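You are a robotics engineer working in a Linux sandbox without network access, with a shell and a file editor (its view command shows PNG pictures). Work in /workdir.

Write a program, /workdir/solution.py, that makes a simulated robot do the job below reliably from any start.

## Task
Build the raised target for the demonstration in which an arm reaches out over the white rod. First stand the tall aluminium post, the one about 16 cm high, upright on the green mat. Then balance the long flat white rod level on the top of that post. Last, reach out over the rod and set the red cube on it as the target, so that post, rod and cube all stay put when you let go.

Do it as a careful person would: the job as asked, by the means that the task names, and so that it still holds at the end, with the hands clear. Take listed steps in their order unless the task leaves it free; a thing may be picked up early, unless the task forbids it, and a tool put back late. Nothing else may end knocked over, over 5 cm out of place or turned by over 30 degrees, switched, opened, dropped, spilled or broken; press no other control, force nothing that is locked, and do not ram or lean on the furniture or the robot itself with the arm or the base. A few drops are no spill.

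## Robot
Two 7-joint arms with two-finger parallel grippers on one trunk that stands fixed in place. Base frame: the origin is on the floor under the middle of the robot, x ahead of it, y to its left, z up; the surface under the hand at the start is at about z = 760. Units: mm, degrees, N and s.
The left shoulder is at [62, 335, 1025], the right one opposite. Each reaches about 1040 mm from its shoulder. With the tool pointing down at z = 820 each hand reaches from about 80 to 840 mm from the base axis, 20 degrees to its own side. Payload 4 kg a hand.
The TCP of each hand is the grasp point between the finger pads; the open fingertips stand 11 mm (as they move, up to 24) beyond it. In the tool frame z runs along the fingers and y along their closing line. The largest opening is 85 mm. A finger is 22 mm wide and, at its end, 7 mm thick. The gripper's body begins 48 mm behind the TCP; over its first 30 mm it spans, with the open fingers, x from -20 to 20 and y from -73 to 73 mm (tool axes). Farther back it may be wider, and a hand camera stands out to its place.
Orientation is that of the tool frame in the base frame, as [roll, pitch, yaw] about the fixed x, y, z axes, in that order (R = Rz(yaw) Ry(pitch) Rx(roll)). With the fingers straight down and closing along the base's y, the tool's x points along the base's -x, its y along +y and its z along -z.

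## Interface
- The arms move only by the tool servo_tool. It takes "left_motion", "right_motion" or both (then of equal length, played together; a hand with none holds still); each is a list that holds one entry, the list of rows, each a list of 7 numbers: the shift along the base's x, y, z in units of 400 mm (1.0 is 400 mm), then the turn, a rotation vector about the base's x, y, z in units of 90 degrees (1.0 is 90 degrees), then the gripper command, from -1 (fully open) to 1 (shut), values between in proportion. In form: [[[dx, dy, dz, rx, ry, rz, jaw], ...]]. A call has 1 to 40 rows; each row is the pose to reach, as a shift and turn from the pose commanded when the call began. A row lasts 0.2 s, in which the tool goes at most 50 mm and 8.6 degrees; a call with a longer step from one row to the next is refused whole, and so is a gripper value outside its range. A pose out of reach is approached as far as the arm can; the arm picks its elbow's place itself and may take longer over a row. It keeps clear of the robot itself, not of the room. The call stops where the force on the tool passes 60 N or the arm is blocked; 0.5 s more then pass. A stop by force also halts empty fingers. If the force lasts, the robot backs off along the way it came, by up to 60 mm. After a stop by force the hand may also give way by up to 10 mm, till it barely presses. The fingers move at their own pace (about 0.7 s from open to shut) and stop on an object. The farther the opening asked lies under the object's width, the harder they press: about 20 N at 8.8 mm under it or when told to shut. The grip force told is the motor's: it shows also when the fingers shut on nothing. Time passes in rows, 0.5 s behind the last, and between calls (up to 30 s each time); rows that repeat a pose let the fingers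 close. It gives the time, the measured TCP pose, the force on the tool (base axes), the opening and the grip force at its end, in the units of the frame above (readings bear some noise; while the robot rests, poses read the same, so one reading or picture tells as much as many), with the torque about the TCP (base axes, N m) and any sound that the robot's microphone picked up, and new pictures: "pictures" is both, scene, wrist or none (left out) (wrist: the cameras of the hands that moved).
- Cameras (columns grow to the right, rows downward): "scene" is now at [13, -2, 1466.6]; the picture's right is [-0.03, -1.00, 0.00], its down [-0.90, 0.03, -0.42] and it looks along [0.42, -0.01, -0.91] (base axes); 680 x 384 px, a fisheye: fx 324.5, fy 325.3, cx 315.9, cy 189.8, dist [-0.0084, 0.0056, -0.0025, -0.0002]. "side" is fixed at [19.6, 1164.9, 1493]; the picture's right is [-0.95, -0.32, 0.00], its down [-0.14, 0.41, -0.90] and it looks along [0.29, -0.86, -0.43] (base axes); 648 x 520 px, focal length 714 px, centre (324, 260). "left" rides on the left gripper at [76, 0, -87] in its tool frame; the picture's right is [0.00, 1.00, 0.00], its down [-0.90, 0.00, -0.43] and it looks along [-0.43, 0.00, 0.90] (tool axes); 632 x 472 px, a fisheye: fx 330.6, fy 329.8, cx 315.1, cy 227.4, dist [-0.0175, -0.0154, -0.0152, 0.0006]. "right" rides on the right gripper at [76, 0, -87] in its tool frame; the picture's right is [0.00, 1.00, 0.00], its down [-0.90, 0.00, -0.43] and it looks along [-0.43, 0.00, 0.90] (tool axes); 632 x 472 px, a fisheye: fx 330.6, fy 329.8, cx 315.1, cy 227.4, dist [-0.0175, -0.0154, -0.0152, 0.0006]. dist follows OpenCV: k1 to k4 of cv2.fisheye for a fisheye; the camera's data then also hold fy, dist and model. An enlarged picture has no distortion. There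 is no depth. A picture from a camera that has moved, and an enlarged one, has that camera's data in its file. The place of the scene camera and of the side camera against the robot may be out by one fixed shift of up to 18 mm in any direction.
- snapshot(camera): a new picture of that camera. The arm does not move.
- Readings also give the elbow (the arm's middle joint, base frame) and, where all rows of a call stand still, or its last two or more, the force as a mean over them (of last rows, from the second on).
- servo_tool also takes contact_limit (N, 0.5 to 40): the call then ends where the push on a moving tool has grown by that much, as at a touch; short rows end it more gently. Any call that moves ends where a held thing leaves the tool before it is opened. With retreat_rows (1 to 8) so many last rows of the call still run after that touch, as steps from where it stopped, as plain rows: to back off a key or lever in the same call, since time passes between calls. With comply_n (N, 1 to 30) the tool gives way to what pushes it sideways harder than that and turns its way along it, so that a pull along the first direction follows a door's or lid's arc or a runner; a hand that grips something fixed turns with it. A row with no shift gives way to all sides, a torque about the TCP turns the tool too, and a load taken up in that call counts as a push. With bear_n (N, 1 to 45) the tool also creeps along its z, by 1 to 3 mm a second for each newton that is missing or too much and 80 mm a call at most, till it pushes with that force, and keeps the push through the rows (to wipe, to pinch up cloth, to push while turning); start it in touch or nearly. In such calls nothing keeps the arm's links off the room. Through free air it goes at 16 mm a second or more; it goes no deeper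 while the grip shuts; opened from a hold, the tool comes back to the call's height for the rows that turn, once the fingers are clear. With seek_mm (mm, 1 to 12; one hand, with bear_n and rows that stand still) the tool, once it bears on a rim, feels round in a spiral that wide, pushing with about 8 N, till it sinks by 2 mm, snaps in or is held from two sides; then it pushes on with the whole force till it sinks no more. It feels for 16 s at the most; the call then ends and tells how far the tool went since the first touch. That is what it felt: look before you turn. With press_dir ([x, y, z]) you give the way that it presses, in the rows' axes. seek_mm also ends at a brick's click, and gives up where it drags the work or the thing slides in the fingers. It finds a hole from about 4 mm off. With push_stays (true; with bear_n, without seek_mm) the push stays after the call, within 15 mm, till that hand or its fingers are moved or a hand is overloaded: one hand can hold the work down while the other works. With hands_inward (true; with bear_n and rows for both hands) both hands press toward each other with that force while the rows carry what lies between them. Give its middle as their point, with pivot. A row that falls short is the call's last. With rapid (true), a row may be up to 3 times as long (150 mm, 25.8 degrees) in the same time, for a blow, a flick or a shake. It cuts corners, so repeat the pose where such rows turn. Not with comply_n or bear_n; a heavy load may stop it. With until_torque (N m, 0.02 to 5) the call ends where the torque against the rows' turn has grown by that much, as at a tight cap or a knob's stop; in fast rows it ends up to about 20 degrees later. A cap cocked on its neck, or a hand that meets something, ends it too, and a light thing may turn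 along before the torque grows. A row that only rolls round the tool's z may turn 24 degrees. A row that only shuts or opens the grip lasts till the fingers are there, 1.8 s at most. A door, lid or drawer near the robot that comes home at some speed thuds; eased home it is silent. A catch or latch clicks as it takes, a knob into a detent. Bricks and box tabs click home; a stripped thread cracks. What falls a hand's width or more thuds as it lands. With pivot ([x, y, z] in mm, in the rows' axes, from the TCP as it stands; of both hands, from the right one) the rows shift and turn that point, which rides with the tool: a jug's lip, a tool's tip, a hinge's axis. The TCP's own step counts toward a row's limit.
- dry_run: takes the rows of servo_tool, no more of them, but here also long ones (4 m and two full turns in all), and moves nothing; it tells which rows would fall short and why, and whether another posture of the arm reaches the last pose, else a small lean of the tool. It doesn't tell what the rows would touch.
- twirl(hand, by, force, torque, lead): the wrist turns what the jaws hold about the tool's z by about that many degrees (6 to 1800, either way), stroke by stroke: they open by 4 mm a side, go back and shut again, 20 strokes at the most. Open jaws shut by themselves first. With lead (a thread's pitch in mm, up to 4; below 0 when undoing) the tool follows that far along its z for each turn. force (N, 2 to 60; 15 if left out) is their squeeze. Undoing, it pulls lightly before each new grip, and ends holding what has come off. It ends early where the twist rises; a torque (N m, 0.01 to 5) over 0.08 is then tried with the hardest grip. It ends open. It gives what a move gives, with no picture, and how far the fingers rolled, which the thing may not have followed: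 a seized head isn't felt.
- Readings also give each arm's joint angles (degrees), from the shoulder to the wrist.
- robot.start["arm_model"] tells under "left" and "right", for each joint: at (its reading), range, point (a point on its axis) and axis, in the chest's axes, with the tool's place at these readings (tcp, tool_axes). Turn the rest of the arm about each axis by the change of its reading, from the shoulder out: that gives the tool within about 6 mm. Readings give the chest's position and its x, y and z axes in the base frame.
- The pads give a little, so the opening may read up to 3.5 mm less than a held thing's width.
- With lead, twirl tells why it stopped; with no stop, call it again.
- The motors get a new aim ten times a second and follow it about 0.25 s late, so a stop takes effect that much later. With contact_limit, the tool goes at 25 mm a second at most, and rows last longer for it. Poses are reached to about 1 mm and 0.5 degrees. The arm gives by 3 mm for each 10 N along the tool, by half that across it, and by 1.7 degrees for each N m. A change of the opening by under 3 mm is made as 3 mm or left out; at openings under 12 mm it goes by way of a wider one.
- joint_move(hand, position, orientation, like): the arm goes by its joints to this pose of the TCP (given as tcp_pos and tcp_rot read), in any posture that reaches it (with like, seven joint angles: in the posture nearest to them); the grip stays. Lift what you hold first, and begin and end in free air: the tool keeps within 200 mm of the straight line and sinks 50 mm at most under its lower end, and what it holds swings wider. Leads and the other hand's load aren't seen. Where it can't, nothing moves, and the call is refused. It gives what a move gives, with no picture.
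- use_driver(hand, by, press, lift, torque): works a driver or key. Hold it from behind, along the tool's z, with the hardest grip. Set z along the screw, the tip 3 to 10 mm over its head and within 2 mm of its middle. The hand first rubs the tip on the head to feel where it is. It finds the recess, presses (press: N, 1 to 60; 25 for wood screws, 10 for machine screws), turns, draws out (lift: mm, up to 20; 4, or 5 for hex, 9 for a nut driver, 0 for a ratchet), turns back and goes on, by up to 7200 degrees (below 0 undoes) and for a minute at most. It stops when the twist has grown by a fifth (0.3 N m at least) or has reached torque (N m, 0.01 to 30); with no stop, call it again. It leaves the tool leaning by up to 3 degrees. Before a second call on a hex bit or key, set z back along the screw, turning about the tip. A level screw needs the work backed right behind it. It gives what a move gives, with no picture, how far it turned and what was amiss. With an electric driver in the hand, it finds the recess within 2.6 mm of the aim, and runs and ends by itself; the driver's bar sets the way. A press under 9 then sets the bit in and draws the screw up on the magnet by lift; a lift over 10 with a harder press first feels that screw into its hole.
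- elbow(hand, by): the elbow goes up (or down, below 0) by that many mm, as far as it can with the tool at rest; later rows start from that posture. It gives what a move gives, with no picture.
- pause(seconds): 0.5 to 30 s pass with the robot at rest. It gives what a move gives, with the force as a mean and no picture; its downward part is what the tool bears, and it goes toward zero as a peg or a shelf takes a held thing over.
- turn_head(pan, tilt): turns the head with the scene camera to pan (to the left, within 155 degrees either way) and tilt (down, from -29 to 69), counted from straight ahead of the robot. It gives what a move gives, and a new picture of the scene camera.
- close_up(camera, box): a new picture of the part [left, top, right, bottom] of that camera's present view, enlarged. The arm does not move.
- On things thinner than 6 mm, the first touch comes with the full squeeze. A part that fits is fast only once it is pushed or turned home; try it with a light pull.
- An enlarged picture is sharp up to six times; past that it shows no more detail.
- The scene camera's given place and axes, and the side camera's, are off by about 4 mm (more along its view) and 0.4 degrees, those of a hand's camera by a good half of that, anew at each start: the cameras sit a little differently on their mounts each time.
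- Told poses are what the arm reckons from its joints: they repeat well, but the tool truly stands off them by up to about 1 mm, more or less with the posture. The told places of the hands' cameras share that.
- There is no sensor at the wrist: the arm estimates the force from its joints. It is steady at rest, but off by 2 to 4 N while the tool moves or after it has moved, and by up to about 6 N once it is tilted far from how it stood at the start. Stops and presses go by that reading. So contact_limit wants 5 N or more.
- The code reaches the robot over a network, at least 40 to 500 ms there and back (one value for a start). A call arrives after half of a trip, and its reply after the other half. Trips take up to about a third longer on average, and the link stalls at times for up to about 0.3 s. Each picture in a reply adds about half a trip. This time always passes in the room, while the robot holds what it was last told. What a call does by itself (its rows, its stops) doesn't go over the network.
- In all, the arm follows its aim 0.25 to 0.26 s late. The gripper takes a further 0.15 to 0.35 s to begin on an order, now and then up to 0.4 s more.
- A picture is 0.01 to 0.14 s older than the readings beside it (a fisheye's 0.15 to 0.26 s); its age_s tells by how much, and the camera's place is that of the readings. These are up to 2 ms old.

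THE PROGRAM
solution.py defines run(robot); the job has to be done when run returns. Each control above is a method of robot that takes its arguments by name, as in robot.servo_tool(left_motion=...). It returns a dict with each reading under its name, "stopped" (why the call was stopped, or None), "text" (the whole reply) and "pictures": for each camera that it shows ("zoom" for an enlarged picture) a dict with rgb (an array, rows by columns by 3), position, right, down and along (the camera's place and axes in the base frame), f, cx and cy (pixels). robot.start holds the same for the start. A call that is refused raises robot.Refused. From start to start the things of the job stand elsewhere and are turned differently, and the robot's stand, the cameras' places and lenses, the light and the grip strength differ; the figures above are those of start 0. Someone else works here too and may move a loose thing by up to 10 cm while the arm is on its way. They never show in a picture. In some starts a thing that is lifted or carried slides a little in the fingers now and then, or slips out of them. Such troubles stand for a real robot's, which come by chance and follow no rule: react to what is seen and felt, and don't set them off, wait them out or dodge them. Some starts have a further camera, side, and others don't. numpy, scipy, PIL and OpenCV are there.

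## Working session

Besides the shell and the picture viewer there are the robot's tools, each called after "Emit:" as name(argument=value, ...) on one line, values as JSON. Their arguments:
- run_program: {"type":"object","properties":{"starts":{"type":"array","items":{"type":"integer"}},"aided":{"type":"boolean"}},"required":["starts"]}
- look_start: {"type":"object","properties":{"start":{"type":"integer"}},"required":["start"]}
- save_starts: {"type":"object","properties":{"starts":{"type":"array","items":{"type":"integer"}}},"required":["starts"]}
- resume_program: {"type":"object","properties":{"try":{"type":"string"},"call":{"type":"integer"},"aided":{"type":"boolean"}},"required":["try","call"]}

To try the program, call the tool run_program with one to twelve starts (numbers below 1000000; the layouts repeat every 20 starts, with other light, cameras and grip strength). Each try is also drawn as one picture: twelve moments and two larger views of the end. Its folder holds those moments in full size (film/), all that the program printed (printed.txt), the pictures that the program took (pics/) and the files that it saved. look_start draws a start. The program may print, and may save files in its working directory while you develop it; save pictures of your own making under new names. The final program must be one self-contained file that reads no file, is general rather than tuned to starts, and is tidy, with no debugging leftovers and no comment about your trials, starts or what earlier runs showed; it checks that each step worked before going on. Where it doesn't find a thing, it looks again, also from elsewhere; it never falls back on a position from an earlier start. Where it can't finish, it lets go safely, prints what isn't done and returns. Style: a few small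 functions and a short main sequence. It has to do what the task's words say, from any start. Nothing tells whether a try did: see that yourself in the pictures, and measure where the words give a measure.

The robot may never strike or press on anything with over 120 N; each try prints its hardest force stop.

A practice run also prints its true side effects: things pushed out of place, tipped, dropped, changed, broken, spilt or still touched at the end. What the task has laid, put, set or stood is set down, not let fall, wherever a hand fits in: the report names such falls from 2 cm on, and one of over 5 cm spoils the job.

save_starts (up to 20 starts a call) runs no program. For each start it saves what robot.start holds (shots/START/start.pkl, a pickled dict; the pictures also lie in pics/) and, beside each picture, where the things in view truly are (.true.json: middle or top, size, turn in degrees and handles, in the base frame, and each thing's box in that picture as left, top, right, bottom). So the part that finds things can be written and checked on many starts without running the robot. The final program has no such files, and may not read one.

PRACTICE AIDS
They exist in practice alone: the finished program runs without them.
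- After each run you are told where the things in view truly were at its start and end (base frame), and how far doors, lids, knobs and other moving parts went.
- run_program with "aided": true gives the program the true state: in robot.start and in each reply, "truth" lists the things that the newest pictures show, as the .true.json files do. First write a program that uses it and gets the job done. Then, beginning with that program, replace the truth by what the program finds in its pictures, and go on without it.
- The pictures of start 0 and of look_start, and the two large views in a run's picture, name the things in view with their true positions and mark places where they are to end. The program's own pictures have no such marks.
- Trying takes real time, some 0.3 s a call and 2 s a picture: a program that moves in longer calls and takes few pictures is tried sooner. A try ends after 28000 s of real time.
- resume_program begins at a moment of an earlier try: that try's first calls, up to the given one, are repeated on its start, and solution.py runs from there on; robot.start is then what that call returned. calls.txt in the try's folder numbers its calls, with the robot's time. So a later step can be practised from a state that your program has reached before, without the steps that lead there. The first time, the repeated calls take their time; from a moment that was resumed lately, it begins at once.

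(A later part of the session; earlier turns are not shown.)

```bash
cd /workdir; cat -n dev/core.py | sed -n 1,400p
```

```text
     1	"""Stand the post on the mat, balance the rod on the post and set the cube on the rod.
     2	
     3	A pose is [x, y, z, yaw, pitch] in mm and degrees, the pitch tipping the top toward the yaw.
     4	A hand's x points to its camera and its z up the wrist; the rod is long in x, the post in z.
     5	"""
     6	import collections
     7	import contextlib
     8	import itertools
     9	
    10	import cv2
    11	import numpy as np
    12	from numpy.linalg import norm
    13	from scipy.spatial.transform import Rotation
    14	
    15	TABLE, MAT, TRAVEL_HEIGHT, LIFTING_REACH = 760.0, 763.0, 1040.0, 930.0
    16	WORK_MIDDLE, WORK_EXTENT = np.array([630.0, 20, TABLE]), np.array([440, 460])
    17	SHOULDERS = {"right": np.array([62.0, -335, 1025]), "left": np.array([62.0, 335, 1025])}
    18	SIZES = {"post": np.array([40, 40, 160]), "rod": np.array([454, 40, 8]), "cube": np.array([30, 30, 30])}
    19	SUPPORTS = {"rod": "post", "cube": "rod"}
    20	PITCHES = {"post": [(0, 0), (90, 90)], "rod": [(0, 0), (2, 40)], "cube": [(0, 0)]}
    21	ATTEMPTS = 14
    22	RANDOM = np.random.default_rng(0)
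    23	
    24	
    25	class Setback(Exception):
    26	    """A step did not work, and the table has to be looked at anew."""
    27	
    28	
    29	def require(condition, complaint):
    30	    if not condition:
    31	        raise Setback(complaint)
    32	
    33	
    34	# Poses
    35	
    36	def wrap(angle, period=360):
    37	    return (angle + period / 2) % period - period / 2
    38	
    39	
    40	def axes(pose):
    41	    return Rotation.from_euler("yz", pose[..., :2:-1], degrees=True)
    42	
    43	
    44	def shifted(pose, own=(0, 0, 0), up=0):
    45	    return np.r_[pose[:3] + axes(pose).apply(own) + [0, 0, up], pose[3:]]
    46	
    47	
    48	def at_height(pose, z):
    49	    return np.r_[pose[:2], z, pose[3:]]
    50	
    51	
    52	def offset(pose, origin):
    53	    return axes(origin).inv().apply(pose[..., :3] - origin[:3])
    54	
    55	
    56	def carried(rider, old, new):
    57	    """Where the rider gets to as something fixed to it goes from the old pose to the new."""
    58	    return np.r_[shifted(new, offset(rider, old))[:3], rider[3:] + new[3:] - old[3:]]
    59	
    60	
    61	def apart(a, b):
    62	    return norm(a[..., :2] - b[..., :2], axis=-1)
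    63	
    64	
    65	def half_height(kind, pitch):
    66	    length, _, height = SIZES[kind]
    67	    return (length * np.abs(np.sin(np.radians(pitch))) + height * np.abs(np.cos(np.radians(pitch)))) / 2
    68	
    69	
    70	def corners(kind, pose, margin):
    71	    box = np.array(list(itertools.product((-1, 1), repeat=3))) * (SIZES[kind] / 2 + margin)
    72	    return pose[:3] + axes(pose).apply(box)
    73	
    74	
    75	def lies(pose):
    76	    return abs(pose[4]) > 60
    77	
    78	
    79	def namings(kind, pose):
    80	    """The poses that a symmetric thing has all at once."""
    81	    if kind == "rod":
    82	        return [pose, np.r_[pose[:3], pose[3] + 180, -pose[4]]]
    83	    if lies(pose):
    84	        return [np.r_[pose[:3], pose[3] + turn, pitch] for turn in (0, 180) for pitch in (90, -90)]
    85	    return [pose + [0, 0, 0, turn, 0] for turn in (0, 90, 180, 270)]
    86	
    87	
    88	# Vision: the edges of a thing's known shape are fitted to those in a picture
    89	
    90	def edge(line, normal, spacing, behind=(0, 0, 0), signed=True):
    91	    """Samples of a line with its bright side on the left, seen while `behind` faces away.
    92	
    93	    The shorter the normal of its face, the less the line counts when it is seen at a slant.
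    94	    """
    95	    rows = []
    96	    for a, b in zip(np.array(line[:-1], float), np.array(line[1:], float)):
    97	        count = max(1, round(norm(b - a) / spacing))
    98	        rows += [[*(a + (b - a) * (i + 0.5) / count), *(b - a) / norm(b - a), *normal, *behind, signed]
    99	                 for i in range(count)]
   100	    return np.array(rows)
   101	
   102	
   103	def copies(edges, axis, angles):
   104	    turns = [Rotation.from_euler(axis, angle, degrees=True) for angle in angles]
   105	    return np.vstack([np.c_[turn.apply(edges[:, :12].reshape(-1, 3)).reshape(-1, 12), edges[:, 12]]
   106	                      for turn in turns])
   107	
   108	
   109	def post_edges():
   110	    slot = [(20, -4.1), (15.7, -4.1), (15.7, -10), (13.2, -10), (7.8, -4.4)]
   111	    slot += [(x, -y) for x, y in slot[::-1]]
   112	    hole = [(12.8, 12.8), (12.8, 17.8), (17.8, 17.8), (17.8, 12.8), (12.8, 12.8)]
   113	    bore = [(0, 3.4), (2.4, 2.4), (3.4, 0)]
   114	    end = [edge([(x, y, 80) for x, y in line], (0, 0, 0.17), 4) for line in (slot, hole, bore)]
   115	    side = [edge([(20, -4.1, -78), (20, -4.1, 78)], (1, 0, 0), 6),
   116	            edge([(20, 19.6, -78), (20, 19.6, 78)], (1, 0, 0), 12, signed=False),
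   117	            edge([(20, -19, 80), (20, -5, 80)], (1, 0, 0), 3, signed=False),
   118	            edge([(20, 5, 80), (20, 19, 80)], (1, 0, 0), 3, signed=False)]
   119	    return copies(copies(np.vstack(end + side), "z", (0, 90, 180, 270)), "x", (0, 180))
   120	
   121	
   122	def foot_edges():
   123	    """What shows of the post under the rod."""
   124	    edges = post_edges()
   125	    height, upright, signed = edges[:, 2], np.abs(edges[:, 5]) > 0.9, edges[:, 12] > 0
   126	    return edges[(upright & (height < 40)) | ((height < -79) & ~signed)]
   127	
   128	
   129	def rod_edges():
   130	    """The flanks and ends of the bright band that the rod is from afar."""
   131	    side = edge([(-205, -17, 0), (205, -17, 0)], (0, 0, 1), 5)
   132	    return copies(np.vstack([side, end_edges()]), "z", (0, 180))
   133	
   134	
   135	def end_edges():
   136	    return edge([(227, -16, -1), (227, 16, -1)], (0, 0, 1), 1.6)
   137	
   138	
   139	def rim_edges():
   140	    """The rod's sharp rims around its middle."""
   141	    return copies(edge([(-90, -20, 4), (90, -20, 4)], (0, 0, 1), 3), "z", (0, 180))
   142	
   143	
   144	def cube_edges():
   145	    outline = edge([(-13, -14.8, 14.8), (13, -14.8, 14.8)], (0, 0, 1), 4, behind=(0, -1, 0))
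   146	    face = copies(outline, "z", (0, 90, 180, 270))
   147	    return np.vstack([copies(face, "x", (0, 90, 180, 270)), copies(face, "y", (90, 270))])
   148	
   149	
   150	# The ballast counts as so many unmatched edges, so that no pose wins by turning its edges out of sight.
   151	Model = collections.namedtuple("Model", "name kind edges blurs least_score ballast", defaults=[1e-6])
   152	Fit = collections.namedtuple("Fit", "margin pose")
   153	SEARCH_LIMITS = {"post": (20, 20, 20, 20), "rod": (100, 14, 14, 3), "cube": (12, 12, 10, 45)}
   154	MODELS = {model.name: model for model in (
   155	    Model("post", "post", post_edges(), (2.5, 1.2, 0.5), 0.42),
   156	    Model("post in the hand", "post", post_edges(), (2.5, 1.2, 0.5), 0.2, ballast=40),
   157	    Model("post's foot", "post", foot_edges(), (2.5, 1.2, 0.5), 0.5),
   158	    Model("rod", "rod", rod_edges(), (4, 3), 0.52),
   159	    Model("rod's middle", "rod", rim_edges(), (1, 0.5), 0.3),
   160	    Model("rod's end", "rod", end_edges(), (3, 1), 0.6),
   161	    Model("cube", "cube", cube_edges(), (2.5, 1.2, 0.5), 0.48))}
   162	
   163	
   164	def camera_axes(picture):
   165	    return np.array([picture["right"], picture["down"], picture["along"]])
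   166	
   167	
   168	def pixels(picture, x, y, z):
   169	    """Columns and rows of points that are given in the camera's axes."""
   170	    if picture.get("model") == "fisheye":
   171	        radius = np.sqrt(x * x + y * y) + 1e-6
   172	        angle = np.arctan2(radius, z)
   173	        scale = angle * np.polyval(np.float32([*picture["dist"][::-1], 1]), angle * angle) / radius
   174	    else:
   175	        scale = 1 / np.maximum(z, 1)
   176	    return (picture["cx"] + picture["f"] * x * scale,
   177	            picture["cy"] + picture.get("fy", picture["f"]) * y * scale)
   178	
   179	
   180	def project(picture, points):
   181	    local = (points - picture["position"]) @ camera_axes(picture).T
   182	    return np.stack(pixels(picture, *np.moveaxis(local, -1, 0)), -1).astype(np.float32)
   183	
   184	
   185	def sample(image, picture, points):
   186	    return cv2.remap(np.float32(image), project(picture, points), None, cv2.INTER_LINEAR)
   187	
   188	
   189	def snapshot(robot, camera):
   190	    return dict(robot.snapshot(camera=camera)["pictures"][camera], camera=camera)
   191	
   192	
   193	def enlarged(robot, picture, points):
   194	    """A close-up of the part of a snapshot that shows the points."""
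   195	    spots, size = project(picture, points), np.array(picture["rgb"].shape[1::-1])
   196	    box = np.r_[np.clip(spots.min(0), 0, size - 40), np.clip(spots.max(0), 40, size)]
   197	    return robot.close_up(camera=picture["camera"], box=box.astype(int).tolist())["pictures"]["zoom"]
   198	
   199	
   200	def colours(picture):
   201	    """Where a picture has the green of the mat, and its brightness."""
   202	    r, g, b = np.moveaxis(cv2.GaussianBlur(np.float32(picture["rgb"]), (0, 0), 1), -1, 0)
   203	    return (g > 1.5 * r + 8) & (g > 0.75 * b), r + g + b
   204	
   205	
   206	def looks_like_metal(picture, pose):
   207	    green, brightness = colours(picture)
   208	    body = pose[:3] + axes(pose).apply(RANDOM.uniform(-0.45, 0.45, (400, 3)) * SIZES["post"])
   209	    dark = brightness < 0.2 * np.percentile(brightness, 95)
   210	    return sample(green | dark, picture, body[None]).mean() < 0.4
   211	
   212	
   213	def edge_field(picture, model, pose, blur_mm):
   214	    """The gradient of redness or brightness, scaled so that faint edges count almost like strong ones."""
   215	    r, g, b = np.moveaxis(np.float32(picture["rgb"]), -1, 0)
   216	    if model.kind == "cube":
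   217	        image = 0.15 * np.clip(2.5 * (r - np.maximum(g, b)) / (r + 12) - 0.3, 0, 1)
   218	    else:
   219	        image = np.log(r + g + b + 45)
   220	    blur = max(0.9, blur_mm * picture["f"] / norm(pose[:3] - picture["position"]))
   221	    field = blur * np.dstack(np.gradient(cv2.GaussianBlur(image, (0, 0), blur))[::-1])
   222	    peak = cv2.dilate(norm(field, axis=2), np.ones((2 * int(blur) + 3,) * 2))
   223	    return np.float32(field / (peak[..., None] + 0.008))
   224	
   225	
   226	def match(picture, field, model, poses, samples=None):
   227	    """For each pose, how well the edges lie on those of the picture: 1 at best, 0 by chance."""
   228	    edges = np.random.default_rng(0).permutation(model.edges)[:samples]
   229	    turn = np.float32(camera_axes(picture) @ axes(poses).as_matrix()).swapaxes(0, 1)
   230	    centre = np.float32(camera_axes(picture) @ (poses[:, :3] - picture["position"]).T)[..., None]
   231	    point, tangent, normal, behind = (turn @ np.float32(edges[:, i:i + 3].T) for i in (0, 3, 6, 9))
   232	    point += centre
   233	    u, v = pixels(picture, *point)
   234	    du, dv = np.subtract(pixels(picture, *(point + tangent)), (u, v))
   235	    gu, gv = np.moveaxis(cv2.remap(field, u, v, cv2.INTER_LINEAR), -1, 0)
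   236	    across, along = (gu * dv - gv * du, gu * du + gv * dv) / (np.sqrt(du * du + dv * dv) + 1e-6)
   237	    if model.name == "rod":
   238	        return np.minimum(across[:, edges[:, 1] > 0].mean(1), across[:, edges[:, 1] < 0].mean(1))
   239	    fit = np.where(edges[:, 12] > 0, across, np.abs(across) - np.abs(along))
   240	    sight = point / norm(centre, axis=0)
   241	    weight = np.clip(-5 * (sight * normal).sum(0), 0, 1) * ((sight * behind).sum(0) >= 0)
   242	    return (fit * weight).sum(1) / (weight.sum(1) + model.ballast)
   243	
   244	
   245	def scattered(pose, offsets):
   246	    """The poses at these offsets (along, across, up, yaw, pitch) from a pose."""
   247	    turn = Rotation.from_euler("z", pose[3], degrees=True)
   248	    return pose + np.c_[turn.apply(offsets[:, :3]), offsets[:, 3:]]
   249	
   250	
   251	def refine(picture, model, guess, limits):
   252	    """The best fit within the limits (along, across, up, yaw, pitch)."""
   253	    mean, cover = np.zeros(5), np.eye(5) / 4
   254	    for blur in model.blurs:
   255	        field = edge_field(picture, model, guess, blur)
   256	        cover = cover + np.eye(5) / 200
   257	        for count in (1000, 160, 160, 160, 160, 160):
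   258	            trials = np.clip(RANDOM.multivariate_normal(mean, cover, count), -1, 1)
   259	            best = trials[match(picture, field, model, scattered(guess, trials * limits)).argsort()[-16:]]
   260	            cover = 0.3 * cover + 0.7 * (best - mean).T @ (best - mean) / len(best)
   261	            mean = best.mean(0)
   262	    pose = scattered(guess, mean[None] * limits)
   263	    plausible = not lies(guess) or looks_like_metal(picture, pose[0])
   264	    return Fit(plausible * match(picture, field, model, pose)[0] - model.least_score, pose[0])
   265	
   266	
   267	def measure(picture, name, guess, limits):
   268	    fit = refine(picture, MODELS[name], guess, limits)
   269	    require(fit.margin > 0, f"the {name} is not where it was expected")
   270	    return fit.pose
   271	
   272	
   273	def ranked(fits):
   274	    return sorted(fits, key=lambda fit: -fit.margin)
   275	
   276	
   277	def distinct(kind, poses):
   278	    """Drops each pose that is close to an earlier one."""
   279	    while len(poses):
   280	        yield poses[0]
   281	        poses = poses[(np.abs(offset(poses, poses[0])) > SIZES[kind] / 2 + 10).any(1)]
   282	
   283	
   284	def shortlist(picture, model, poses):
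   285	    """The few distinct ones among many poses that fit the picture best."""
   286	    field = edge_field(picture, model, poses.mean(0), model.blurs[0])
   287	    for samples, keep in ((24 if model.kind == "rod" else 48, 2000), (300, 300)):
   288	        parts = np.array_split(poses, len(poses) // 1000 + 1)
   289	        scores = np.concatenate([match(picture, field, model, part, samples) for part in parts])
   290	        poses = poses[scores.argsort()[:-keep:-1]]
   291	    return itertools.islice(distinct(model.kind, poses), 4)
   292	
   293	
   294	def closer_fit(robot, picture, model, guess, limits):
   295	    """The best fit in a close-up. An upright post looks much alike at several turns, so each is tried."""
   296	    zoom = enlarged(robot, picture, corners(model.kind, guess, 50))
   297	    if model.kind != "post" or lies(guess):
   298	        return refine(zoom, model, guess, limits / 2)
   299	    guesses = (guess + [0, 0, 0, turn, 0] for turn in range(-36, 37, 18))
   300	    return ranked(refine(zoom, model, turned, limits * [1, 1, 1, 0.5, 1]) for turned in guesses)[0]
   301	
   302	
   303	def search(robot, picture, kind, floor, extent, pitches):
   304	    """The best fit of a thing resting within extent of the point floor, as judged in close-ups."""
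   305	    model, count = MODELS[kind], 200000
   306	    pitch = RANDOM.uniform(*pitches, count)
   307	    poses = np.c_[floor[:2] + extent * RANDOM.uniform(-1, 1, (count, 2)), floor[2] + half_height(kind, pitch),
   308	                  RANDOM.uniform(-180, 180, count), pitch]
   309	    limits = np.r_[SEARCH_LIMITS[kind], min(5, np.ptp(pitches))]
   310	    fits = ranked(refine(picture, model, guess, limits) for guess in shortlist(picture, model, poses))
   311	    rivals = np.array([fit.pose for fit in fits if fit.margin > fits[0].margin - 0.1])
   312	    fits = ranked(closer_fit(robot, picture, model, guess, limits) for guess in distinct(kind, rivals))
   313	    margin, pose = fits[0]
   314	    ray = pose[:3] - picture["position"]
   315	    return Fit(margin, pose + np.r_[ray * (floor[2] + half_height(kind, pose[4]) - pose[2]) / ray[2], 0, 0])
   316	
   317	
   318	def centred(robot, picture, rod):
   319	    """The rod's pose, set along its length by close-ups of its ends."""
   320	    fits = [refine(enlarged(robot, picture, corners("cube", shifted(pose, (227, 0, 0)), 45)),
   321	                   MODELS["rod's end"], pose, (25, 0, 0, 0, 0)) for pose in namings("rod", rod)]
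   322	    middles = np.array([fit.pose[:3] for fit in fits if fit.margin > 0])
   323	    require(len(middles) and norm(middles[0] - middles[-1]) < 14, "the ends of the rod are unclear")
   324	    return np.r_[middles.mean(0), rod[3:]]
   325	
   326	
   327	# Arms
   328	
   329	class Hand:
   330	    """One arm, moved from pose to pose."""
   331	
   332	    def __init__(self, robot, name):
   333	        self.robot, self.name, self.shoulder = robot, name, SHOULDERS[name]
   334	        self.opening, self.trail = 85, []
   335	        # The yaw counts on past half a turn with the wrist's joint, so that going to zero unwinds it.
   336	        wrist = robot.start[name + "_joint angles"][-1]
   337	        self.pose = np.array([0, 0, 0, -wrist * np.sign(self.shoulder[1]), 0])
   338	        self.note(robot.start)
   339	
   340	    def note(self, reply):
   341	        tool = Rotation.from_euler("xyz", reply[self.name + "_tcp_rot"], degrees=True)
   342	        self.turn = tool * Rotation.from_euler("x", 180, degrees=True)
   343	        m = self.turn.as_matrix()
   344	        yaw, pitch = np.degrees(np.arctan2([-m[0, 1], -m[2, 0]], [m[1, 1], m[2, 2]]))
   345	        self.pose = np.r_[reply[self.name + "_tcp_pos"], self.pose[3] + wrap(yaw - self.pose[3]), pitch]
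   346	        self.width, self.elbow = reply[self.name + "_gripper_width"], reply[self.name + "_elbow"]
   347	
   348	    def look(self):
   349	        """A picture from the hand's camera, without the rows that its own palm fills."""
   350	        picture = snapshot(self.robot, self.name)
   351	        palm = project(picture, shifted(self.pose, (18, 0, 48))[:3])
   352	        return dict(picture, rgb=picture["rgb"][:int(palm[1])])
   353	
   354	    def motion(self, poses):
   355	        rows, last = [], np.zeros(3)
   356	        for pose in poses:
   357	            turn = (axes(pose) * self.turn.inv()).as_rotvec(degrees=True)
   358	            last = min(turn, turn * (1 - 360 / max(norm(turn), 1e-6)), key=lambda way: norm(way - last))
   359	            rows.append([*(pose[:3] - self.pose[:3]) / 400, *last / 90, 1 - 2 * self.opening / 85])
   360	        return {self.name + "_motion": [np.array(rows).tolist()]}
   361	
   362	    def servo(self, poses, **options):
   363	        """Follows the poses and tells why the arm stopped early, if it did."""
   364	        reply = self.robot.servo_tool(**self.motion(poses), **options)
   365	        self.pose = poses[len(poses) // 2]
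   366	        self.note(reply)
   367	        return reply["stopped"]
   368	
   369	    def can_follow(self, path):
   370	        poses = [pose for a, b in zip([self.pose] + path, path)
   371	                 for pose in np.linspace(a, b, int(norm((b - a)[3:]) // 45) + 2)[1:]]
   372	        return "fall short" not in self.robot.dry_run(**self.motion(poses))["text"]
   373	
   374	    def move(self, goal, step=45, **options):
   375	        way = goal - self.pose
   376	        count = int(1.5 * max(norm(way[:3]) / step, norm(way[3:]) / 7.5)) + 1
   377	        share = np.linspace(0, 1, count + 1)[1:, None]
   378	        for poses in np.array_split(self.pose + way * share ** 2 * (3 - 2 * share), (count + 29) // 30):
   379	            stopped = self.servo(poses, **options)
   380	            require(not stopped, stopped)
   381	            if self.elbow[2] < 1020:
   382	                self.note(self.robot.elbow(hand=self.name, by=200))
   383	
   384	    def feel(self, expected):
   385	        """Goes straight down to a touch; where that comes early, it tries a little to either side."""
   386	        for aside in (0, 3, -3, 0):
   387	            goal = shifted(expected, (0, aside, 0), up=-14)
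   388	            self.move(at_height(goal, min(self.pose[2] + 3, expected[2] + 18)), 20)
   389	            touched = self.servo(np.linspace(self.pose, goal, 28)[1:], contact_limit=7)
   390	            if self.pose[2] < expected[2] + 4:
   391	                break
   392	        return bool(touched)
   393	
   394	    def grip(self, opening):
   395	        self.opening = opening
   396	        self.servo([self.pose] * 4)
   397	
   398	    def holds(self):
   399	        self.grip(0)
   400	        return self.width > 25
```

```bash
cd /workdir; cat -n dev/core.py | sed -n 400,800p; ls dev runs | head -150
```

```text
   400	        return self.width > 25
   401	
   402	    def route(self, goal):
   403	        """Out along the fingers to a safe height, across, and down to the goal."""
   404	        if norm(goal - self.pose) < 70:
   405	            return [goal]
   406	        z = max(TRAVEL_HEIGHT, goal[2])
   407	        out = shifted(self.pose, (0, 0, max(0, z - self.pose[2]) / 2))
   408	        over = np.r_[shifted(goal, (0, 0, (z - goal[2]) / 3))[:2], z, goal[3], -abs(goal[4])]
   409	        return [at_height(out, max(out[2], z)), over, goal]
   410	
   411	    def travel(self, goal):
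   412	        for pose in self.route(goal):
   413	            if norm(pose - self.pose) > 2:
   414	                self.move(pose)
   415	
   416	    def let_go(self, opening):
   417	        self.grip(opening)
   418	        self.trail = []
   419	        self.move(shifted(self.pose, (0, 0, 80)), 20)
   420	
   421	    def put_back(self):
   422	        """Retraces the way with the held thing, and lowers it to a touch before letting go."""
   423	        with contextlib.suppress(Setback):
   424	            for pose in [at_height(self.pose, self.trail[-1][2])] + self.trail[:0:-1]:
   425	                self.move(pose, 25)
   426	            self.move(shifted(self.trail[0], up=12), 25)
   427	        with contextlib.suppress(Setback):
   428	            self.move(at_height(self.pose, TABLE), 4, contact_limit=9)
   429	        self.let_go(65)
   430	
   431	    def park(self):
   432	        """Moves aside empty-handed, into a posture with the elbow up."""
   433	        if self.trail and self.holds():
   434	            self.put_back()
   435	        self.trail = []
   436	        goal = np.array([380, 580 * np.sign(self.shoulder[1]), 1080, 0, 0])
   437	        if norm(goal - self.pose) > 10:
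   438	            self.travel(goal)
   439	            with contextlib.suppress(self.robot.Refused):
   440	                self.note(self.robot.joint_move(hand=self.name, position=goal[:3].tolist(),
   441	                                                orientation=[180, 0, 0], like=[-38, 13, 0, 88, 0, 78, 38]))
   442	
   443	
   444	# The table as a whole
   445	
   446	class Scene:
   447	    """Where the things are, and which of them have been set down in their places."""
   448	
   449	    def __init__(self, robot):
   450	        self.robot, self.hands = robot, [Hand(robot, name) for name in SHOULDERS]
   451	        self.things, self.placed, self.post_foot = {}, {}, np.zeros(5)
   452	        self.grid = np.stack(np.mgrid[350:1120:4, -350:550:4, MAT:MAT + 1], -1)[:, :, 0]
   453	
   454	    def park_all(self, but=None):
   455	        for hand in self.hands:
   456	            if hand is not but:
   457	                hand.park()
   458	
   459	    def survey(self):
   460	        """Looks over the table with the hands clear, and forgets the places that no longer hold."""
   461	        self.park_all()
   462	        self.robot.turn_head(pan=0, tilt=53)
   463	        self.view = snapshot(self.robot, "scene")
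   464	        self.map_table()
   465	        while self.placed and not self.confirm(list(self.placed)[-1]):
   466	            self.placed.popitem()
   467	        self.things = dict(self.placed)
   468	        for kind in self.undone():
   469	            self.find(kind, self.view)
   470	
   471	    def undone(self):
   472	        return [kind for kind in SIZES if kind not in self.placed]
   473	
   474	    def confirm(self, kind):
   475	        """Whether a thing is still where it was set down, which vouches for those under it as well."""
   476	        pose = self.placed[kind]
   477	        model = MODELS["post's foot" if kind == "post" else kind]
   478	        zoom = enlarged(self.robot, self.view, corners(kind, pose, 70))
   479	        fit = refine(zoom, model, pose, (30, 30, 15, 5, 0))
   480	        on_mat = self.to_rim.flat[apart(self.grid, fit.pose).argmin()] > 28
   481	        return fit.margin > 0 and (on_mat or kind != "post")
   482	
   483	    def find(self, kind, picture):
   484	        """Tries the ways in which a thing may rest, the likelier ones counting more."""
   485	        ways = [(WORK_MIDDLE, WORK_EXTENT, pitches) for pitches in PITCHES[kind]]
   486	        if SUPPORTS.get(kind) in self.placed:
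   487	            ways.insert(0, (shifted(self.goal(kind), up=-half_height(kind, 0)), 40, (0, 0)))
   488	        if kind == "post" and self.post_foot.any():
   489	            ways[1] = (at_height(self.post_foot, TABLE), 230, (90, 90))
   490	        fits = [search(self.robot, picture, kind, *way) for way in ways]
   491	        fits = [Fit(fit.margin - 0.15 * rank, fit.pose) for rank, fit in enumerate(fits) if fit.margin > 0]
   492	        if fits:
   493	            self.things[kind] = ranked(fits)[0].pose
   494	
   495	    def find_from_elsewhere(self, kind):
   496	        for hand, x in itertools.product(RANDOM.permutation(self.hands), (600, 400)):
   497	            if kind not in self.things:
   498	                side = np.sign(hand.shoulder[1])
   499	                hand.travel(np.array([x, 300 * side, 1100, -45 * side, -15]))
   500	                self.find(kind, hand.look())
   501	                hand.park()
   502	        require(kind in self.things, f"the {kind} is nowhere to be seen")
   503	
   504	    def map_table(self):
   505	        """Marks dark obstacles in the view, and on a grid how far inside the mat each point is."""
   506	        green, brightness = colours(self.view)
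   507	        dark = (brightness < 0.5 * np.median(sample(brightness, self.view, self.grid))) & ~green
   508	        self.obstacles = cv2.GaussianBlur(np.float32(dark), (0, 0), 4)
   509	        mat = cv2.medianBlur(np.uint8(sample(green, self.view, self.grid) > 0.5), 5)
   510	        require(mat.any(), "the green mat is nowhere to be seen")
   511	        cv2.fillConvexPoly(mat, cv2.convexHull(cv2.findNonZero(mat)), 1)
   512	        self.to_rim = 4 * cv2.distanceTransform(mat, cv2.DIST_L2, 5)
   513	
   514	    def room(self):
   515	        """On the grid, the distance to the mat's rim or to anything on it but the post."""
   516	        free = np.uint8(colours(self.view)[0])
   517	        outline = cv2.convexHull(np.int32(project(self.view, corners("post", self.things["post"], 10))))
   518	        cv2.fillConvexPoly(free, outline, 1)
   519	        free = cv2.medianBlur(np.uint8(sample(free, self.view, self.grid) > 0.5), 3)
   520	        return np.minimum(self.to_rim, 4 * cv2.distanceTransform(free, cv2.DIST_L2, 5))
   521	
   522	    def goal(self, kind):
   523	        """Where a thing belongs: the post on a free part of the mat in easy reach, the others over it."""
   524	        if kind != "post":
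   525	            return shifted(self.placed[SUPPORTS[kind]], up=84 if kind == "rod" else 13)
   526	        cost = np.minimum(*(apart(self.grid, shoulder) for shoulder in SHOULDERS.values()))
   527	        cost += 20 * np.maximum(0, 62 - self.room())
   528	        for other, distance in (("cube", 220), ("rod", 140)):
   529	            if other in self.things:
   530	                cost += np.maximum(0, distance - apart(self.grid, self.things[other]))
   531	        return np.r_[self.grid.reshape(-1, 3)[cost.argmin()] + [0, 0, 80], 0, 0]
   532	
   533	
   534	# Planning
   535	
   536	# A grip leans the hand back by so many degrees and stops so many mm short of the thing's axis.
   537	# A lean below zero fetches a fallen post that is too far off to be stood up at once.
   538	Grip = collections.namedtuple("Grip", "lean short cost")
   539	GRIPS = {"post": [Grip(lean, 0, 0.6 * lean) for lean in (0, 20, 40, 55, 70, 85, 95)]
   540	         + [Grip(lean, 15, 130) for lean in (70, 85)] + [Grip(lean, 0, 300) for lean in (-30, -45, -60)],
   541	         "rod": [Grip(lean, lean / 5, 5 * lean) for lean in (0, 12, 24)],
   542	         "cube": [Grip(lean, lean / 5.3, 0.6 * lean) for lean in (0, 15, 30, 45, 55)]}
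   543	
   544	# The hand's shape as balls (x, y, z, radius): six for the open fingers, then palm, camera and wrist.
   545	HAND_BALLS = np.array([(0, -39, -8, 13), (0, -49, 28, 22), (0, -45, 60, 28),
   546	                       (0, 39, -8, 13), (0, 49, 28, 22), (0, 45, 60, 28),
   547	                       (0, 0, 110, 42), (-48, 0, 100, 28), (80, 0, 98, 25), (58, 25, 155, 26),
   548	                       (58, -25, 155, 26), (0, 0, 170, 46), (0, 0, 240, 48), (0, 0, 310, 55)], float)
   549	
   550	
   551	def grasp(kind, pose, grip):
   552	    """The pose of a hand that holds the thing with that grip."""
   553	    lean = np.radians(grip.lean)
   554	    height = (32 if kind == "post" else -4) + 24 * np.cos(lean) + 11 * abs(np.sin(lean))
   555	    return shifted(pose, (-grip.short, 0, height), up=8 * lies(pose)) - [0, 0, 0, 0, grip.lean]
   556	
   557	
   558	def lookout(kind, pick):
   559	    """A pose clear above a grasp, from which the hand's camera sees the whole thing."""
   560	    if kind == "rod":
   561	        return np.r_[pick[:2], pick[2] + 265, pick[3], -19]
   562	    return shifted(pick, (0, 0, 105), up=70 * abs(np.sin(np.radians(pick[4]))))
   563	
   564	
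   565	def gap(kind, pose, centres, radii):
   566	    """How far balls stay from a thing."""
   567	    outside = np.maximum(0, np.abs(offset(centres, pose)) - SIZES[kind] / 2)
   568	    return (norm(outside, axis=1) - radii).min()
   569	
   570	
   571	def strain(scene, hand, pose, others):
   572	    """How awkward a hand's pose is: for its reach, the table, the other things and obstacles."""
   573	    centres, radii = pose[:3] + axes(pose).apply(HAND_BALLS[:, :3]), HAND_BALLS[:, 3]
   574	    reach = norm(centres[-1] - hand.shoulder)
   575	    cost = max(0, reach - 680) + 50 * max(0, reach - 730) + max(0, 330 - reach)
   576	    gaps = [gap(kind, scene.things[kind], centres, radii) for kind in others if kind in scene.things]
   577	    gaps.append((centres[:, 2] - radii - TABLE)[6:].min())
   578	    cost += sum(0.3 * max(0, 30 - each) ** 2 for each in gaps)
   579	    return cost + 20 * sample(scene.obstacles, scene.view, centres[None]).sum()
   580	
   581	
   582	def facing(hand, pose):
   583	    """The pose with its yaw counted the short way from the arm's direction, and the cost of that twist."""
   584	    ahead = np.degrees(np.arctan2(*(pose[:2] - hand.shoulder[:2])[::-1]))
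   585	    twist = wrap(pose[3] - ahead)
   586	    return np.r_[pose[:3], ahead + twist, pose[4]], 0.1 * abs(twist) + 2 * max(0, abs(twist) - 130)
   587	
   588	
   589	def picks(scene, hand, kind, grip):
   590	    others = set(SIZES) - {kind}
   591	    for pose in namings(kind, scene.things[kind]):
   592	        pose, cost = facing(hand, pose)
   593	        pick = grasp(kind, pose, grip)
   594	        top = shifted(pose, (0, 0, 80))
   595	        upside_down = lies(pose) and apart(top, scene.post_foot) < apart(pose, scene.post_foot)
   596	        if -88 < pick[4] < 25 and (grip.lean < 0 or not upside_down):
   597	            yield cost + sum(strain(scene, hand, at, others) for at in (pick, lookout(kind, pick))), pose
   598	
   599	
   600	def places(scene, hand, kind, grip, goal):
   601	    if grip.lean < 0:
   602	        goal = np.r_[goal[:2], MAT + 20, 0, -90]
   603	    for turn in range(0, 360, 180 if kind == "cube" else 15):
   604	        pose, cost = facing(hand, goal + [0, 0, 0, turn, 0])
   605	        if kind == "rod":
   606	            cost += 60 * abs(np.cos(np.radians(pose[3])))
   607	            if "cube" in scene.things:
   608	                cost += 2 * max(0, 140 - gap(kind, pose, at_height(scene.things["cube"], pose[2])[None], 0))
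   609	        yield cost + strain(scene, hand, shifted(grasp(kind, pose, grip), up=30), ()), pose
   610	
   611	
   612	def drawn_in(hand, pick, place):
   613	    """A stretched arm cannot lift, so a far thing first slides toward the shoulder, veering off the mat."""
   614	    inward = (hand.shoulder - pick[:3]) * [1, 1, 0] * max(0, 1 - LIFTING_REACH / apart(pick, hand.shoulder))
   615	    aside = np.cross([0, 0, 0.6], inward)
   616	    return pick + np.r_[inward - aside * np.sign(aside @ (place - pick)[:3]), 0, 0]
   617	
   618	
   619	def off_the_edge(pose, place):
   620	    """The rod comes in from the table's front edge before it goes high, as far as the post leaves room."""
   621	    while pose[0] < 430 and gap("rod", np.r_[pose[:2], place[2], pose[3], 0], place[None, :3], 0) > 130:
   622	        pose = pose + [10, 0, 0, 0, 0]
   623	    return pose
   624	
   625	
   626	def carry_path(hand, kind, pick, place):
   627	    """The hand's way from a grasp to high over its place, or for the rod to where the post shows."""
   628	    z = max(pick[2], place[2]) + (80 if kind == "post" else 45)
   629	    low = [shifted(drawn_in(hand, pick, place), (0, 0, 0 if kind == "post" else 40), up=12)]
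   630	    if kind == "rod":
   631	        low.append(off_the_edge(low[0], place))
   632	        place = shifted(place, (0, 85 * np.sign(offset(hand.shoulder, place)[1]), 0))
   633	    if kind == "post":
   634	        bend = np.r_[min(low[0][0], place[0]), low[0][1], z, (pick[3] + place[3]) / 2, place[4]]
   635	    else:
   636	        bend = np.r_[place[:2], z, pick[3:]]
   637	    return [*low, at_height(low[-1], z), bend, at_height(place, z)]
   638	
   639	
   640	def plan(scene, kind, whim):
   641	    """The hand, its grip and the thing's poses before and after, for the easiest way that is in reach.
   642	
   643	    Where none is, the last pose is None and the way leads only to a closer look.
   644	    """
   645	    options, goal = [], scene.goal(kind)
   646	    for hand, grip in itertools.product(scene.hands, GRIPS[kind]):
   647	        ends = sorted(places(scene, hand, kind, grip, goal), key=lambda option: option[0])[:2]
   648	        for (start_cost, start), (end_cost, end) in itertools.product(picks(scene, hand, kind, grip), ends):
   649	            cost = grip.cost + start_cost + end_cost + 0.15 * abs(end[3] - start[3])
   650	            options.append((cost + whim * RANDOM.random(), hand, grip, start, end))
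   651	    options.sort(key=lambda option: option[0])
   652	    for whole, (_, hand, grip, start, end) in itertools.product((True, False), options[:20]):
   653	        pick, place = grasp(kind, start, grip), grasp(kind, end, grip)
   654	        rest = [pick, *carry_path(hand, kind, pick, place), place] if whole else []
   655	        scene.park_all(but=hand)
   656	        if hand.can_follow(hand.route(lookout(kind, pick)) + rest):
   657	            return hand, grip, start, end if whole else None
   658	    raise Setback(f"the {kind} is out of reach")
   659	
   660	
   661	# Steps
   662	
   663	def approach(scene, kind, whim):
   664	    """Brings a hand over the thing, planning anew until its camera finds the thing as planned."""
   665	    for _ in range(4):
   666	        hand, grip, start, end = plan(scene, kind, whim)
   667	        hand.opening = 85 if kind == "post" else 68
   668	        hand.travel(lookout(kind, grasp(kind, start, grip)))
   669	        pitch, play = abs(start[4]), 6 if 0 < abs(start[4]) < 90 else 0
   670	        floor = shifted(start, up=-half_height(kind, pitch))
   671	        picture, pitches = hand.look(), (max(0, pitch - play), pitch + play)
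   672	        margin, seen = search(scene.robot, picture, kind, floor, 130, pitches)
   673	        require(margin > 0, f"the {kind} is gone from where it was seen")
   674	        scene.things[kind] = seen
   675	        seen = min(namings(kind, seen), key=lambda pose: norm(wrap(pose[3:] - start[3:])))
   676	        seen = np.r_[seen[:3], start[3] + wrap(seen[3] - start[3]), seen[4]]
   677	        if norm(seen - start) < 12 and end is not None:
   678	            return hand, grip, centred(scene.robot, picture, seen) if kind == "rod" else seen, end
   679	    raise Setback(f"the {kind} does not stay within reach")
   680	
   681	
   682	def take(hand, kind, grip, pose):
   683	    """Closes in on the thing, looking on the way, and grips it. Gives its pose in the grip."""
   684	    model, limits = ("rod's middle", (0, 10, 6, 3, 0)) if kind == "rod" else (kind, (7, 7, 7, 6, 0))
   685	    hand.move(shifted(grasp(kind, pose, grip), (0, 0, 55)), 30)
   686	    pose = at_height(measure(hand.look(), model, pose, limits), pose[2])
   687	    pick = grasp(kind, pose, grip)
   688	    hand.move(shifted(pick, up=10 * (kind == "rod")), contact_limit=8)
   689	    measure(hand.look(), "post in the hand" if kind == "post" else model, pose, limits)
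   690	    if kind == "rod":
   691	        hand.grip(56)
   692	        hand.move(shifted(hand.pose, up=3.5) if hand.feel(pick) else pick)
   693	    require(norm(hand.pose - pick) < 9, f"the hand does not get to the {kind}")
   694	    hand.grip(0)
   695	    if abs(hand.width - SIZES[kind][1]) > 4:
   696	        hand.let_go(70)
   697	        raise Setback(f"the grip on the {kind} failed")
   698	    hand.trail = [hand.pose]
   699	    return np.r_[shifted(pose, (0, offset(hand.pose, pose)[1], 0))[:3], hand.pose[3], pose[4]]
   700	
   701	
   702	def put(scene, hand, kind, held, end):
   703	    """Lowers the held thing by feel onto its place and lets go."""
   704	    if kind == "post" and not lies(end):
   705	        held = measure(hand.look(), "post in the hand", shifted(held, up=-7), (16, 4, 9, 3, 18))
   706	    elif kind == "rod":
   707	        post = scene.placed.pop("post")
   708	        end = np.r_[measure(hand.look(), "post", post, (22, 22, 8, 8, 0))[:2], end[2:]]
   709	        scene.placed["post"] = np.r_[end[:2], post[2:]]
   710	    place = carried(hand.pose, held, end)
   711	    hand.move(at_height(place, hand.pose[2]), 20)
   712	    require(apart(hand.pose, place) < 4, f"the place for the {kind} is out of reach")
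   713	    require(hand.feel(place) and hand.pose[2] < place[2] + 14, f"the {kind} does not rest on its place")
   714	    require(hand.width > 25, f"the {kind} slipped out")
   715	    left = at_height(carried(end, place, hand.pose), end[2])
   716	    hand.let_go(SIZES[kind][1] + 24)
   717	    if not lies(end):
   718	        scene.placed[kind] = np.r_[left[:4], 0]
   719	
   720	
   721	def transfer(scene, kind, whim):
   722	    scene.find_from_elsewhere(kind)
   723	    hand, grip, start, end = approach(scene, kind, whim)
   724	    start = take(hand, kind, grip, start)
   725	    pick, foot = hand.pose, scene.post_foot if lies(start) else start
   726	    try:
   727	        for pose in carry_path(hand, kind, pick, carried(pick, start, end)):
   728	            hand.move(pose, 22)
   729	            hand.trail.append(pose)
   730	    finally:
   731	        if kind == "post":
   732	            scene.post_foot = carried(foot, pick, hand.pose)
   733	    put(scene, hand, kind, carried(start, pick, hand.pose), end)
   734	
   735	
   736	def run(robot):
   737	    scene, setbacks = Scene(robot), 0
   738	    for attempt in range(ATTEMPTS + 1):
   739	        try:
   740	            scene.survey()
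   741	            if not scene.undone() or attempt == ATTEMPTS:
   742	                break
   743	            transfer(scene, scene.undone()[0], whim=10 * max(0, setbacks - 1))
   744	        except (Setback, robot.Refused) as setback:
   745	            setbacks += 1
   746	            print("Setback:", setback)
   747	    if scene.undone():
   748	        print("Not in place:", ", ".join(scene.undone()))
   749	    else:
   750	        print("Post, rod and cube are in place.")
dev:
a.png
aided.py
core.py
core_v1.py
core_v2.py
core_v3.py
core_v4.py
core_v5.py
fail.py
fits.py
geo.py
heldset.pkl
load.py
lyset.pkl
m_left_0.png
m_left_1.png
m_left_2.png
m_left_3.png
m_right_0.png
m_right_1.png
m_right_2.png
m_right_3.png
m_scene_0.png
m_scene_1.png
m_scene_2.png
m_scene_3.png
m_side_0.png
m_side_1.png
m_side_2.png
m_side_3.png
mk.sh
mont.py
o.txt
o2.txt
ov.py
over.py
postset.pkl
rect.py
rodset.pkl
rodset.py
show.py
summ.py
t1.py
t10.py
t11.py
t12.py
t13.py
t14.py
t15.py
t16.py
t17.py
t18.py
t19.py
t2.py
t20.py
t21.py
t22.py
t3.py
t4.py
t5.py
t6.py
t7.py
t8.py
t9.py
tg.py
tl.py
topple.py
tr.py
vis.py
wrapper.py
x1.py
x2.py

runs:
002_start1
003_start0
004_start1
004_start10
004_start2
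004_start3
004_start4
004_start7
005_start5
005_start6
006_start11
006_start12
006_start13
006_start6
006_start8
006_start9
007_start0
007_start10
007_start14
007_start15
008_start15
009_start14
009_start16
009_start17
009_start18
010_start0
010_start16
011_start14
011_start15
011_start16
011_start17
011_start18
012_start14
012_start15
012_start16
012_start17
013_start14
013_start15
013_start17
014_start14
014_start19
014_start7
015_start7
016_start10
017_start10
018_start10
019_start16
019_start19
019_start30
019_start7
020_start30
021_start30
022_start30
023_start23
023_start24
023_start26
023_start28
023_start31
023_start33
024_start24
024_start31
025_start40
025_start41
025_start42
025_start43
025_start44
025_start45
025_start46
025_start47
025_start48
025_start49
026_start50
026_start51
026_start52
026_start53
```

```bash
cd /workdir; ls runs | tail -30; ls runs/029_start73 runs/029_start73/pics | head -80; cat runs/029_start73/printed.txt; cat dev/mk.sh dev/t16.py dev/t17.py
```

```text
026_start52
026_start53
026_start54
026_start55
026_start56
026_start57
026_start58
026_start59
027_start58
028_start58
028_start60
028_start61
028_start62
028_start63
028_start64
028_start65
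028_start66
028_start67
028_start68
028_start69
029_start70
029_start71
029_start72
029_start73
029_start74
029_start75
029_start76
029_start77
029_start78
029_start79
runs/029_start73:
calls.txt
film
film.png
pics
printed.txt
solution.py

runs/029_start73/pics:
000_left.json
000_left.png
000_right.json
000_right.png
000_scene.json
000_scene.png
000_side.json
000_side.png
010_scene.json
010_scene.png
011_scene.json
011_scene.png
012_zoom.json
012_zoom.png
013_zoom.json
013_zoom.png
015_zoom.json
015_zoom.png
017_zoom.json
017_zoom.png
018_zoom.json
018_zoom.png
019_zoom.json
019_zoom.png
020_zoom.json
020_zoom.png
021_zoom.json
021_zoom.png
027_left.json
027_left.png
028_zoom.json
028_zoom.png
031_left.json
031_left.png
033_left.json
033_left.png
047_scene.json
047_scene.png
048_scene.json
048_scene.png
049_zoom.json
049_zoom.png
050_zoom.json
050_zoom.png
052_zoom.json
052_zoom.png
053_zoom.json
053_zoom.png
054_zoom.json
054_zoom.png
056_zoom.json
056_zoom.png
057_zoom.json
057_zoom.png
058_zoom.json
058_zoom.png
065_right.json
065_right.png
066_zoom.json
066_zoom.png
069_right.json
069_right.png
071_right.json
071_right.png
081_scene.json
081_scene.png
082_scene.json
082_scene.png
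083_zoom.json
083_zoom.png
084_zoom.json
Setback: stopped in row 12 (left hand): the held thing left the tool; the commanded pose is now the measured one
Setback: stopped in row 5 (right hand): the held thing left the tool; the commanded pose is now the measured one
Setback: stopped in row 5 (right hand): the held thing left the tool; the commanded pose is now the measured one
Setback: stopped in row 16 (right hand): the held thing left the tool; the commanded pose is now the measured one
Setback: the post is nowhere to be seen
Setback: the post is nowhere to be seen
Setback: the post is nowhere to be seen
Setback: the post is nowhere to be seen
Setback: the post is nowhere to be seen
Setback: the post is nowhere to be seen
Setback: the post is nowhere to be seen
Setback: the post is nowhere to be seen
Setback: the post is nowhere to be seen
Setback: the post is nowhere to be seen
Not in place: post, rod, cube
#!/bin/sh
cd /workdir; cat dev/core.py dev/wrapper.py "$@" > solution.py; python -m py_compile solution.py && wc -l dev/core.py
import sys,json,cv2,numpy as np
sys.path.insert(0,'/workdir/dev'); import core as C
np.set_printoptions(suppress=True,precision=2,linewidth=200)
def load(run,n):
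    d=f'/workdir/runs/{run}/pics/{n}'
    p=json.load(open(d+'.json')); p={k:(np.array(v) if isinstance(v,list) else v) for k,v in p.items()}
    p['rgb']=cv2.imread(d+'.png')[...,::-1].copy(); return p
if __name__=='__main__':
  for n in ('088_left','172_left'):
    p=load('025_start44',n); p['rgb']=p['rgb'][:430]
    for yaw in range(0,90,15):
        f=C.refine(p,C.MODELS['post'],np.array([583,143,843,yaw,0.]),(20,20,8,9,0)); print(n,yaw,round(f.margin+0.42,2),f.pose)
from t16 import *
from scipy.spatial.transform import Rotation
def handpose(p):
    # camera axes in the tool frame -> hand pose
    cam=np.array([[0,1,0],[-0.9,0,-0.43],[-0.43,0,0.9]]); cam/=np.linalg.norm(cam,axis=1)[:,None]
    R=C.camera_axes(p).T@cam
    tcp=p['position']-R@[76,0,-87]; m=R@np.diag([1,-1,-1])
    yaw,pitch=np.degrees(np.arctan2([-m[0,1],-m[2,0]],[m[1,1],m[2,2]])); return np.r_[tcp,yaw,pitch]
if __name__=='__main__':
  p0=load('025_start44','034_left'); h0=handpose(p0); p0['rgb']=p0['rgb'][:425]
  f=C.refine(p0,C.MODELS['post in the hand'],np.array([666,-275,840,-62,0.]),(7,7,7,6,0)); print(h0,f, C.offset(f.pose,h0))
  p=load('025_start44','043_left'); h=handpose(p); p['rgb']=p['rgb'][:425]
  held=C.carried(np.array([666,-275,840,h0[3],0.]),h0,h); print(h,held)
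  for i in range(8):
    f=C.refine(p,C.MODELS['post in the hand'],C.shifted(held,up=-7),(16,4,9,3,18)); print(round(f.margin+.3,2),f.pose,C.offset(f.pose,held),'top',C.offset(C.shifted(f.pose,(0,0,80)),held))
```

```bash
cd /workdir; ls runs/029_start72; cat runs/029_start72/printed.txt; cut -c1-220 runs/029_start72/calls.txt | head -60; wc -l runs/029_start72/calls.txt
```

```text
calls.txt
film
film.png
pics
printed.txt
solution.py
Setback: stopped in row 6 (left hand): the held thing left the tool; the commanded pose is now the measured one
Setback: stopped in row 11 (left hand): the held thing left the tool; the commanded pose is now the measured one
Setback: stopped in row 7 (left hand): the held thing left the tool; the commanded pose is now the measured one
Setback: stopped in row 4 (left hand): the held thing left the tool; the commanded pose is now the measured one
Setback: stopped in row 4 (left hand): the held thing left the tool; the commanded pose is now the measured one
Setback: stopped in row 10 (left hand): the held thing left the tool; the commanded pose is now the measured one
Setback: stopped in row 4 (left hand): the held thing left the tool; the commanded pose is now the measured one
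Post, rod and cube are in place.
1 1.3 s servo_tool
2 5.7 s servo_tool
3 9.9 s servo_tool
4 11.1 s joint_move
5 15.5 s servo_tool
6 19.7 s servo_tool
7 21.1 s joint_move
8 22.5 s turn_head
9 22.6 s snapshot
10 26.1 s close_up
11 32.0 s close_up
12 33.8 s close_up
13 35.3 s close_up
14 35.6 s close_up
15 35.9 s close_up
16 36.3 s close_up
17 38.1 s close_up
18 38.6 s dry_run
19 43.0 s servo_tool
20 43.8 s servo_tool
21 43.9 s snapshot
22 47.4 s close_up
23 51.5 s servo_tool
24 51.8 s snapshot
25 55.1 s servo_tool
26 55.1 s snapshot
27 57.9 s servo_tool
28 59.5 s servo_tool
29 61.8 s servo_tool
30 63.8 s servo_tool
31 68.4 s servo_tool
32 68.5 s snapshot
33 70.5 s servo_tool
34 72.1 s servo_tool
35 77.7 s servo_tool
36 79.8 s servo_tool
37 81.8 s servo_tool
38 83.4 s servo_tool
39 89.0 s servo_tool
40 91.1 s joint_move
41 92.2 s turn_head
42 92.4 s snapshot
43 92.5 s close_up
44 94.1 s close_up
45 94.4 s close_up
46 95.9 s close_up
47 97.3 s close_up
48 97.6 s close_up
49 99.5 s close_up
50 99.9 s dry_run
51 104.5 s servo_tool
52 104.6 s snapshot
53 105.7 s close_up
54 106.0 s close_up
55 106.2 s close_up
56 109.2 s servo_tool
57 109.3 s snapshot
58 111.8 s servo_tool
59 111.9 s snapshot
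60 113.5 s servo_tool
317 runs/029_start72/calls.txt
```

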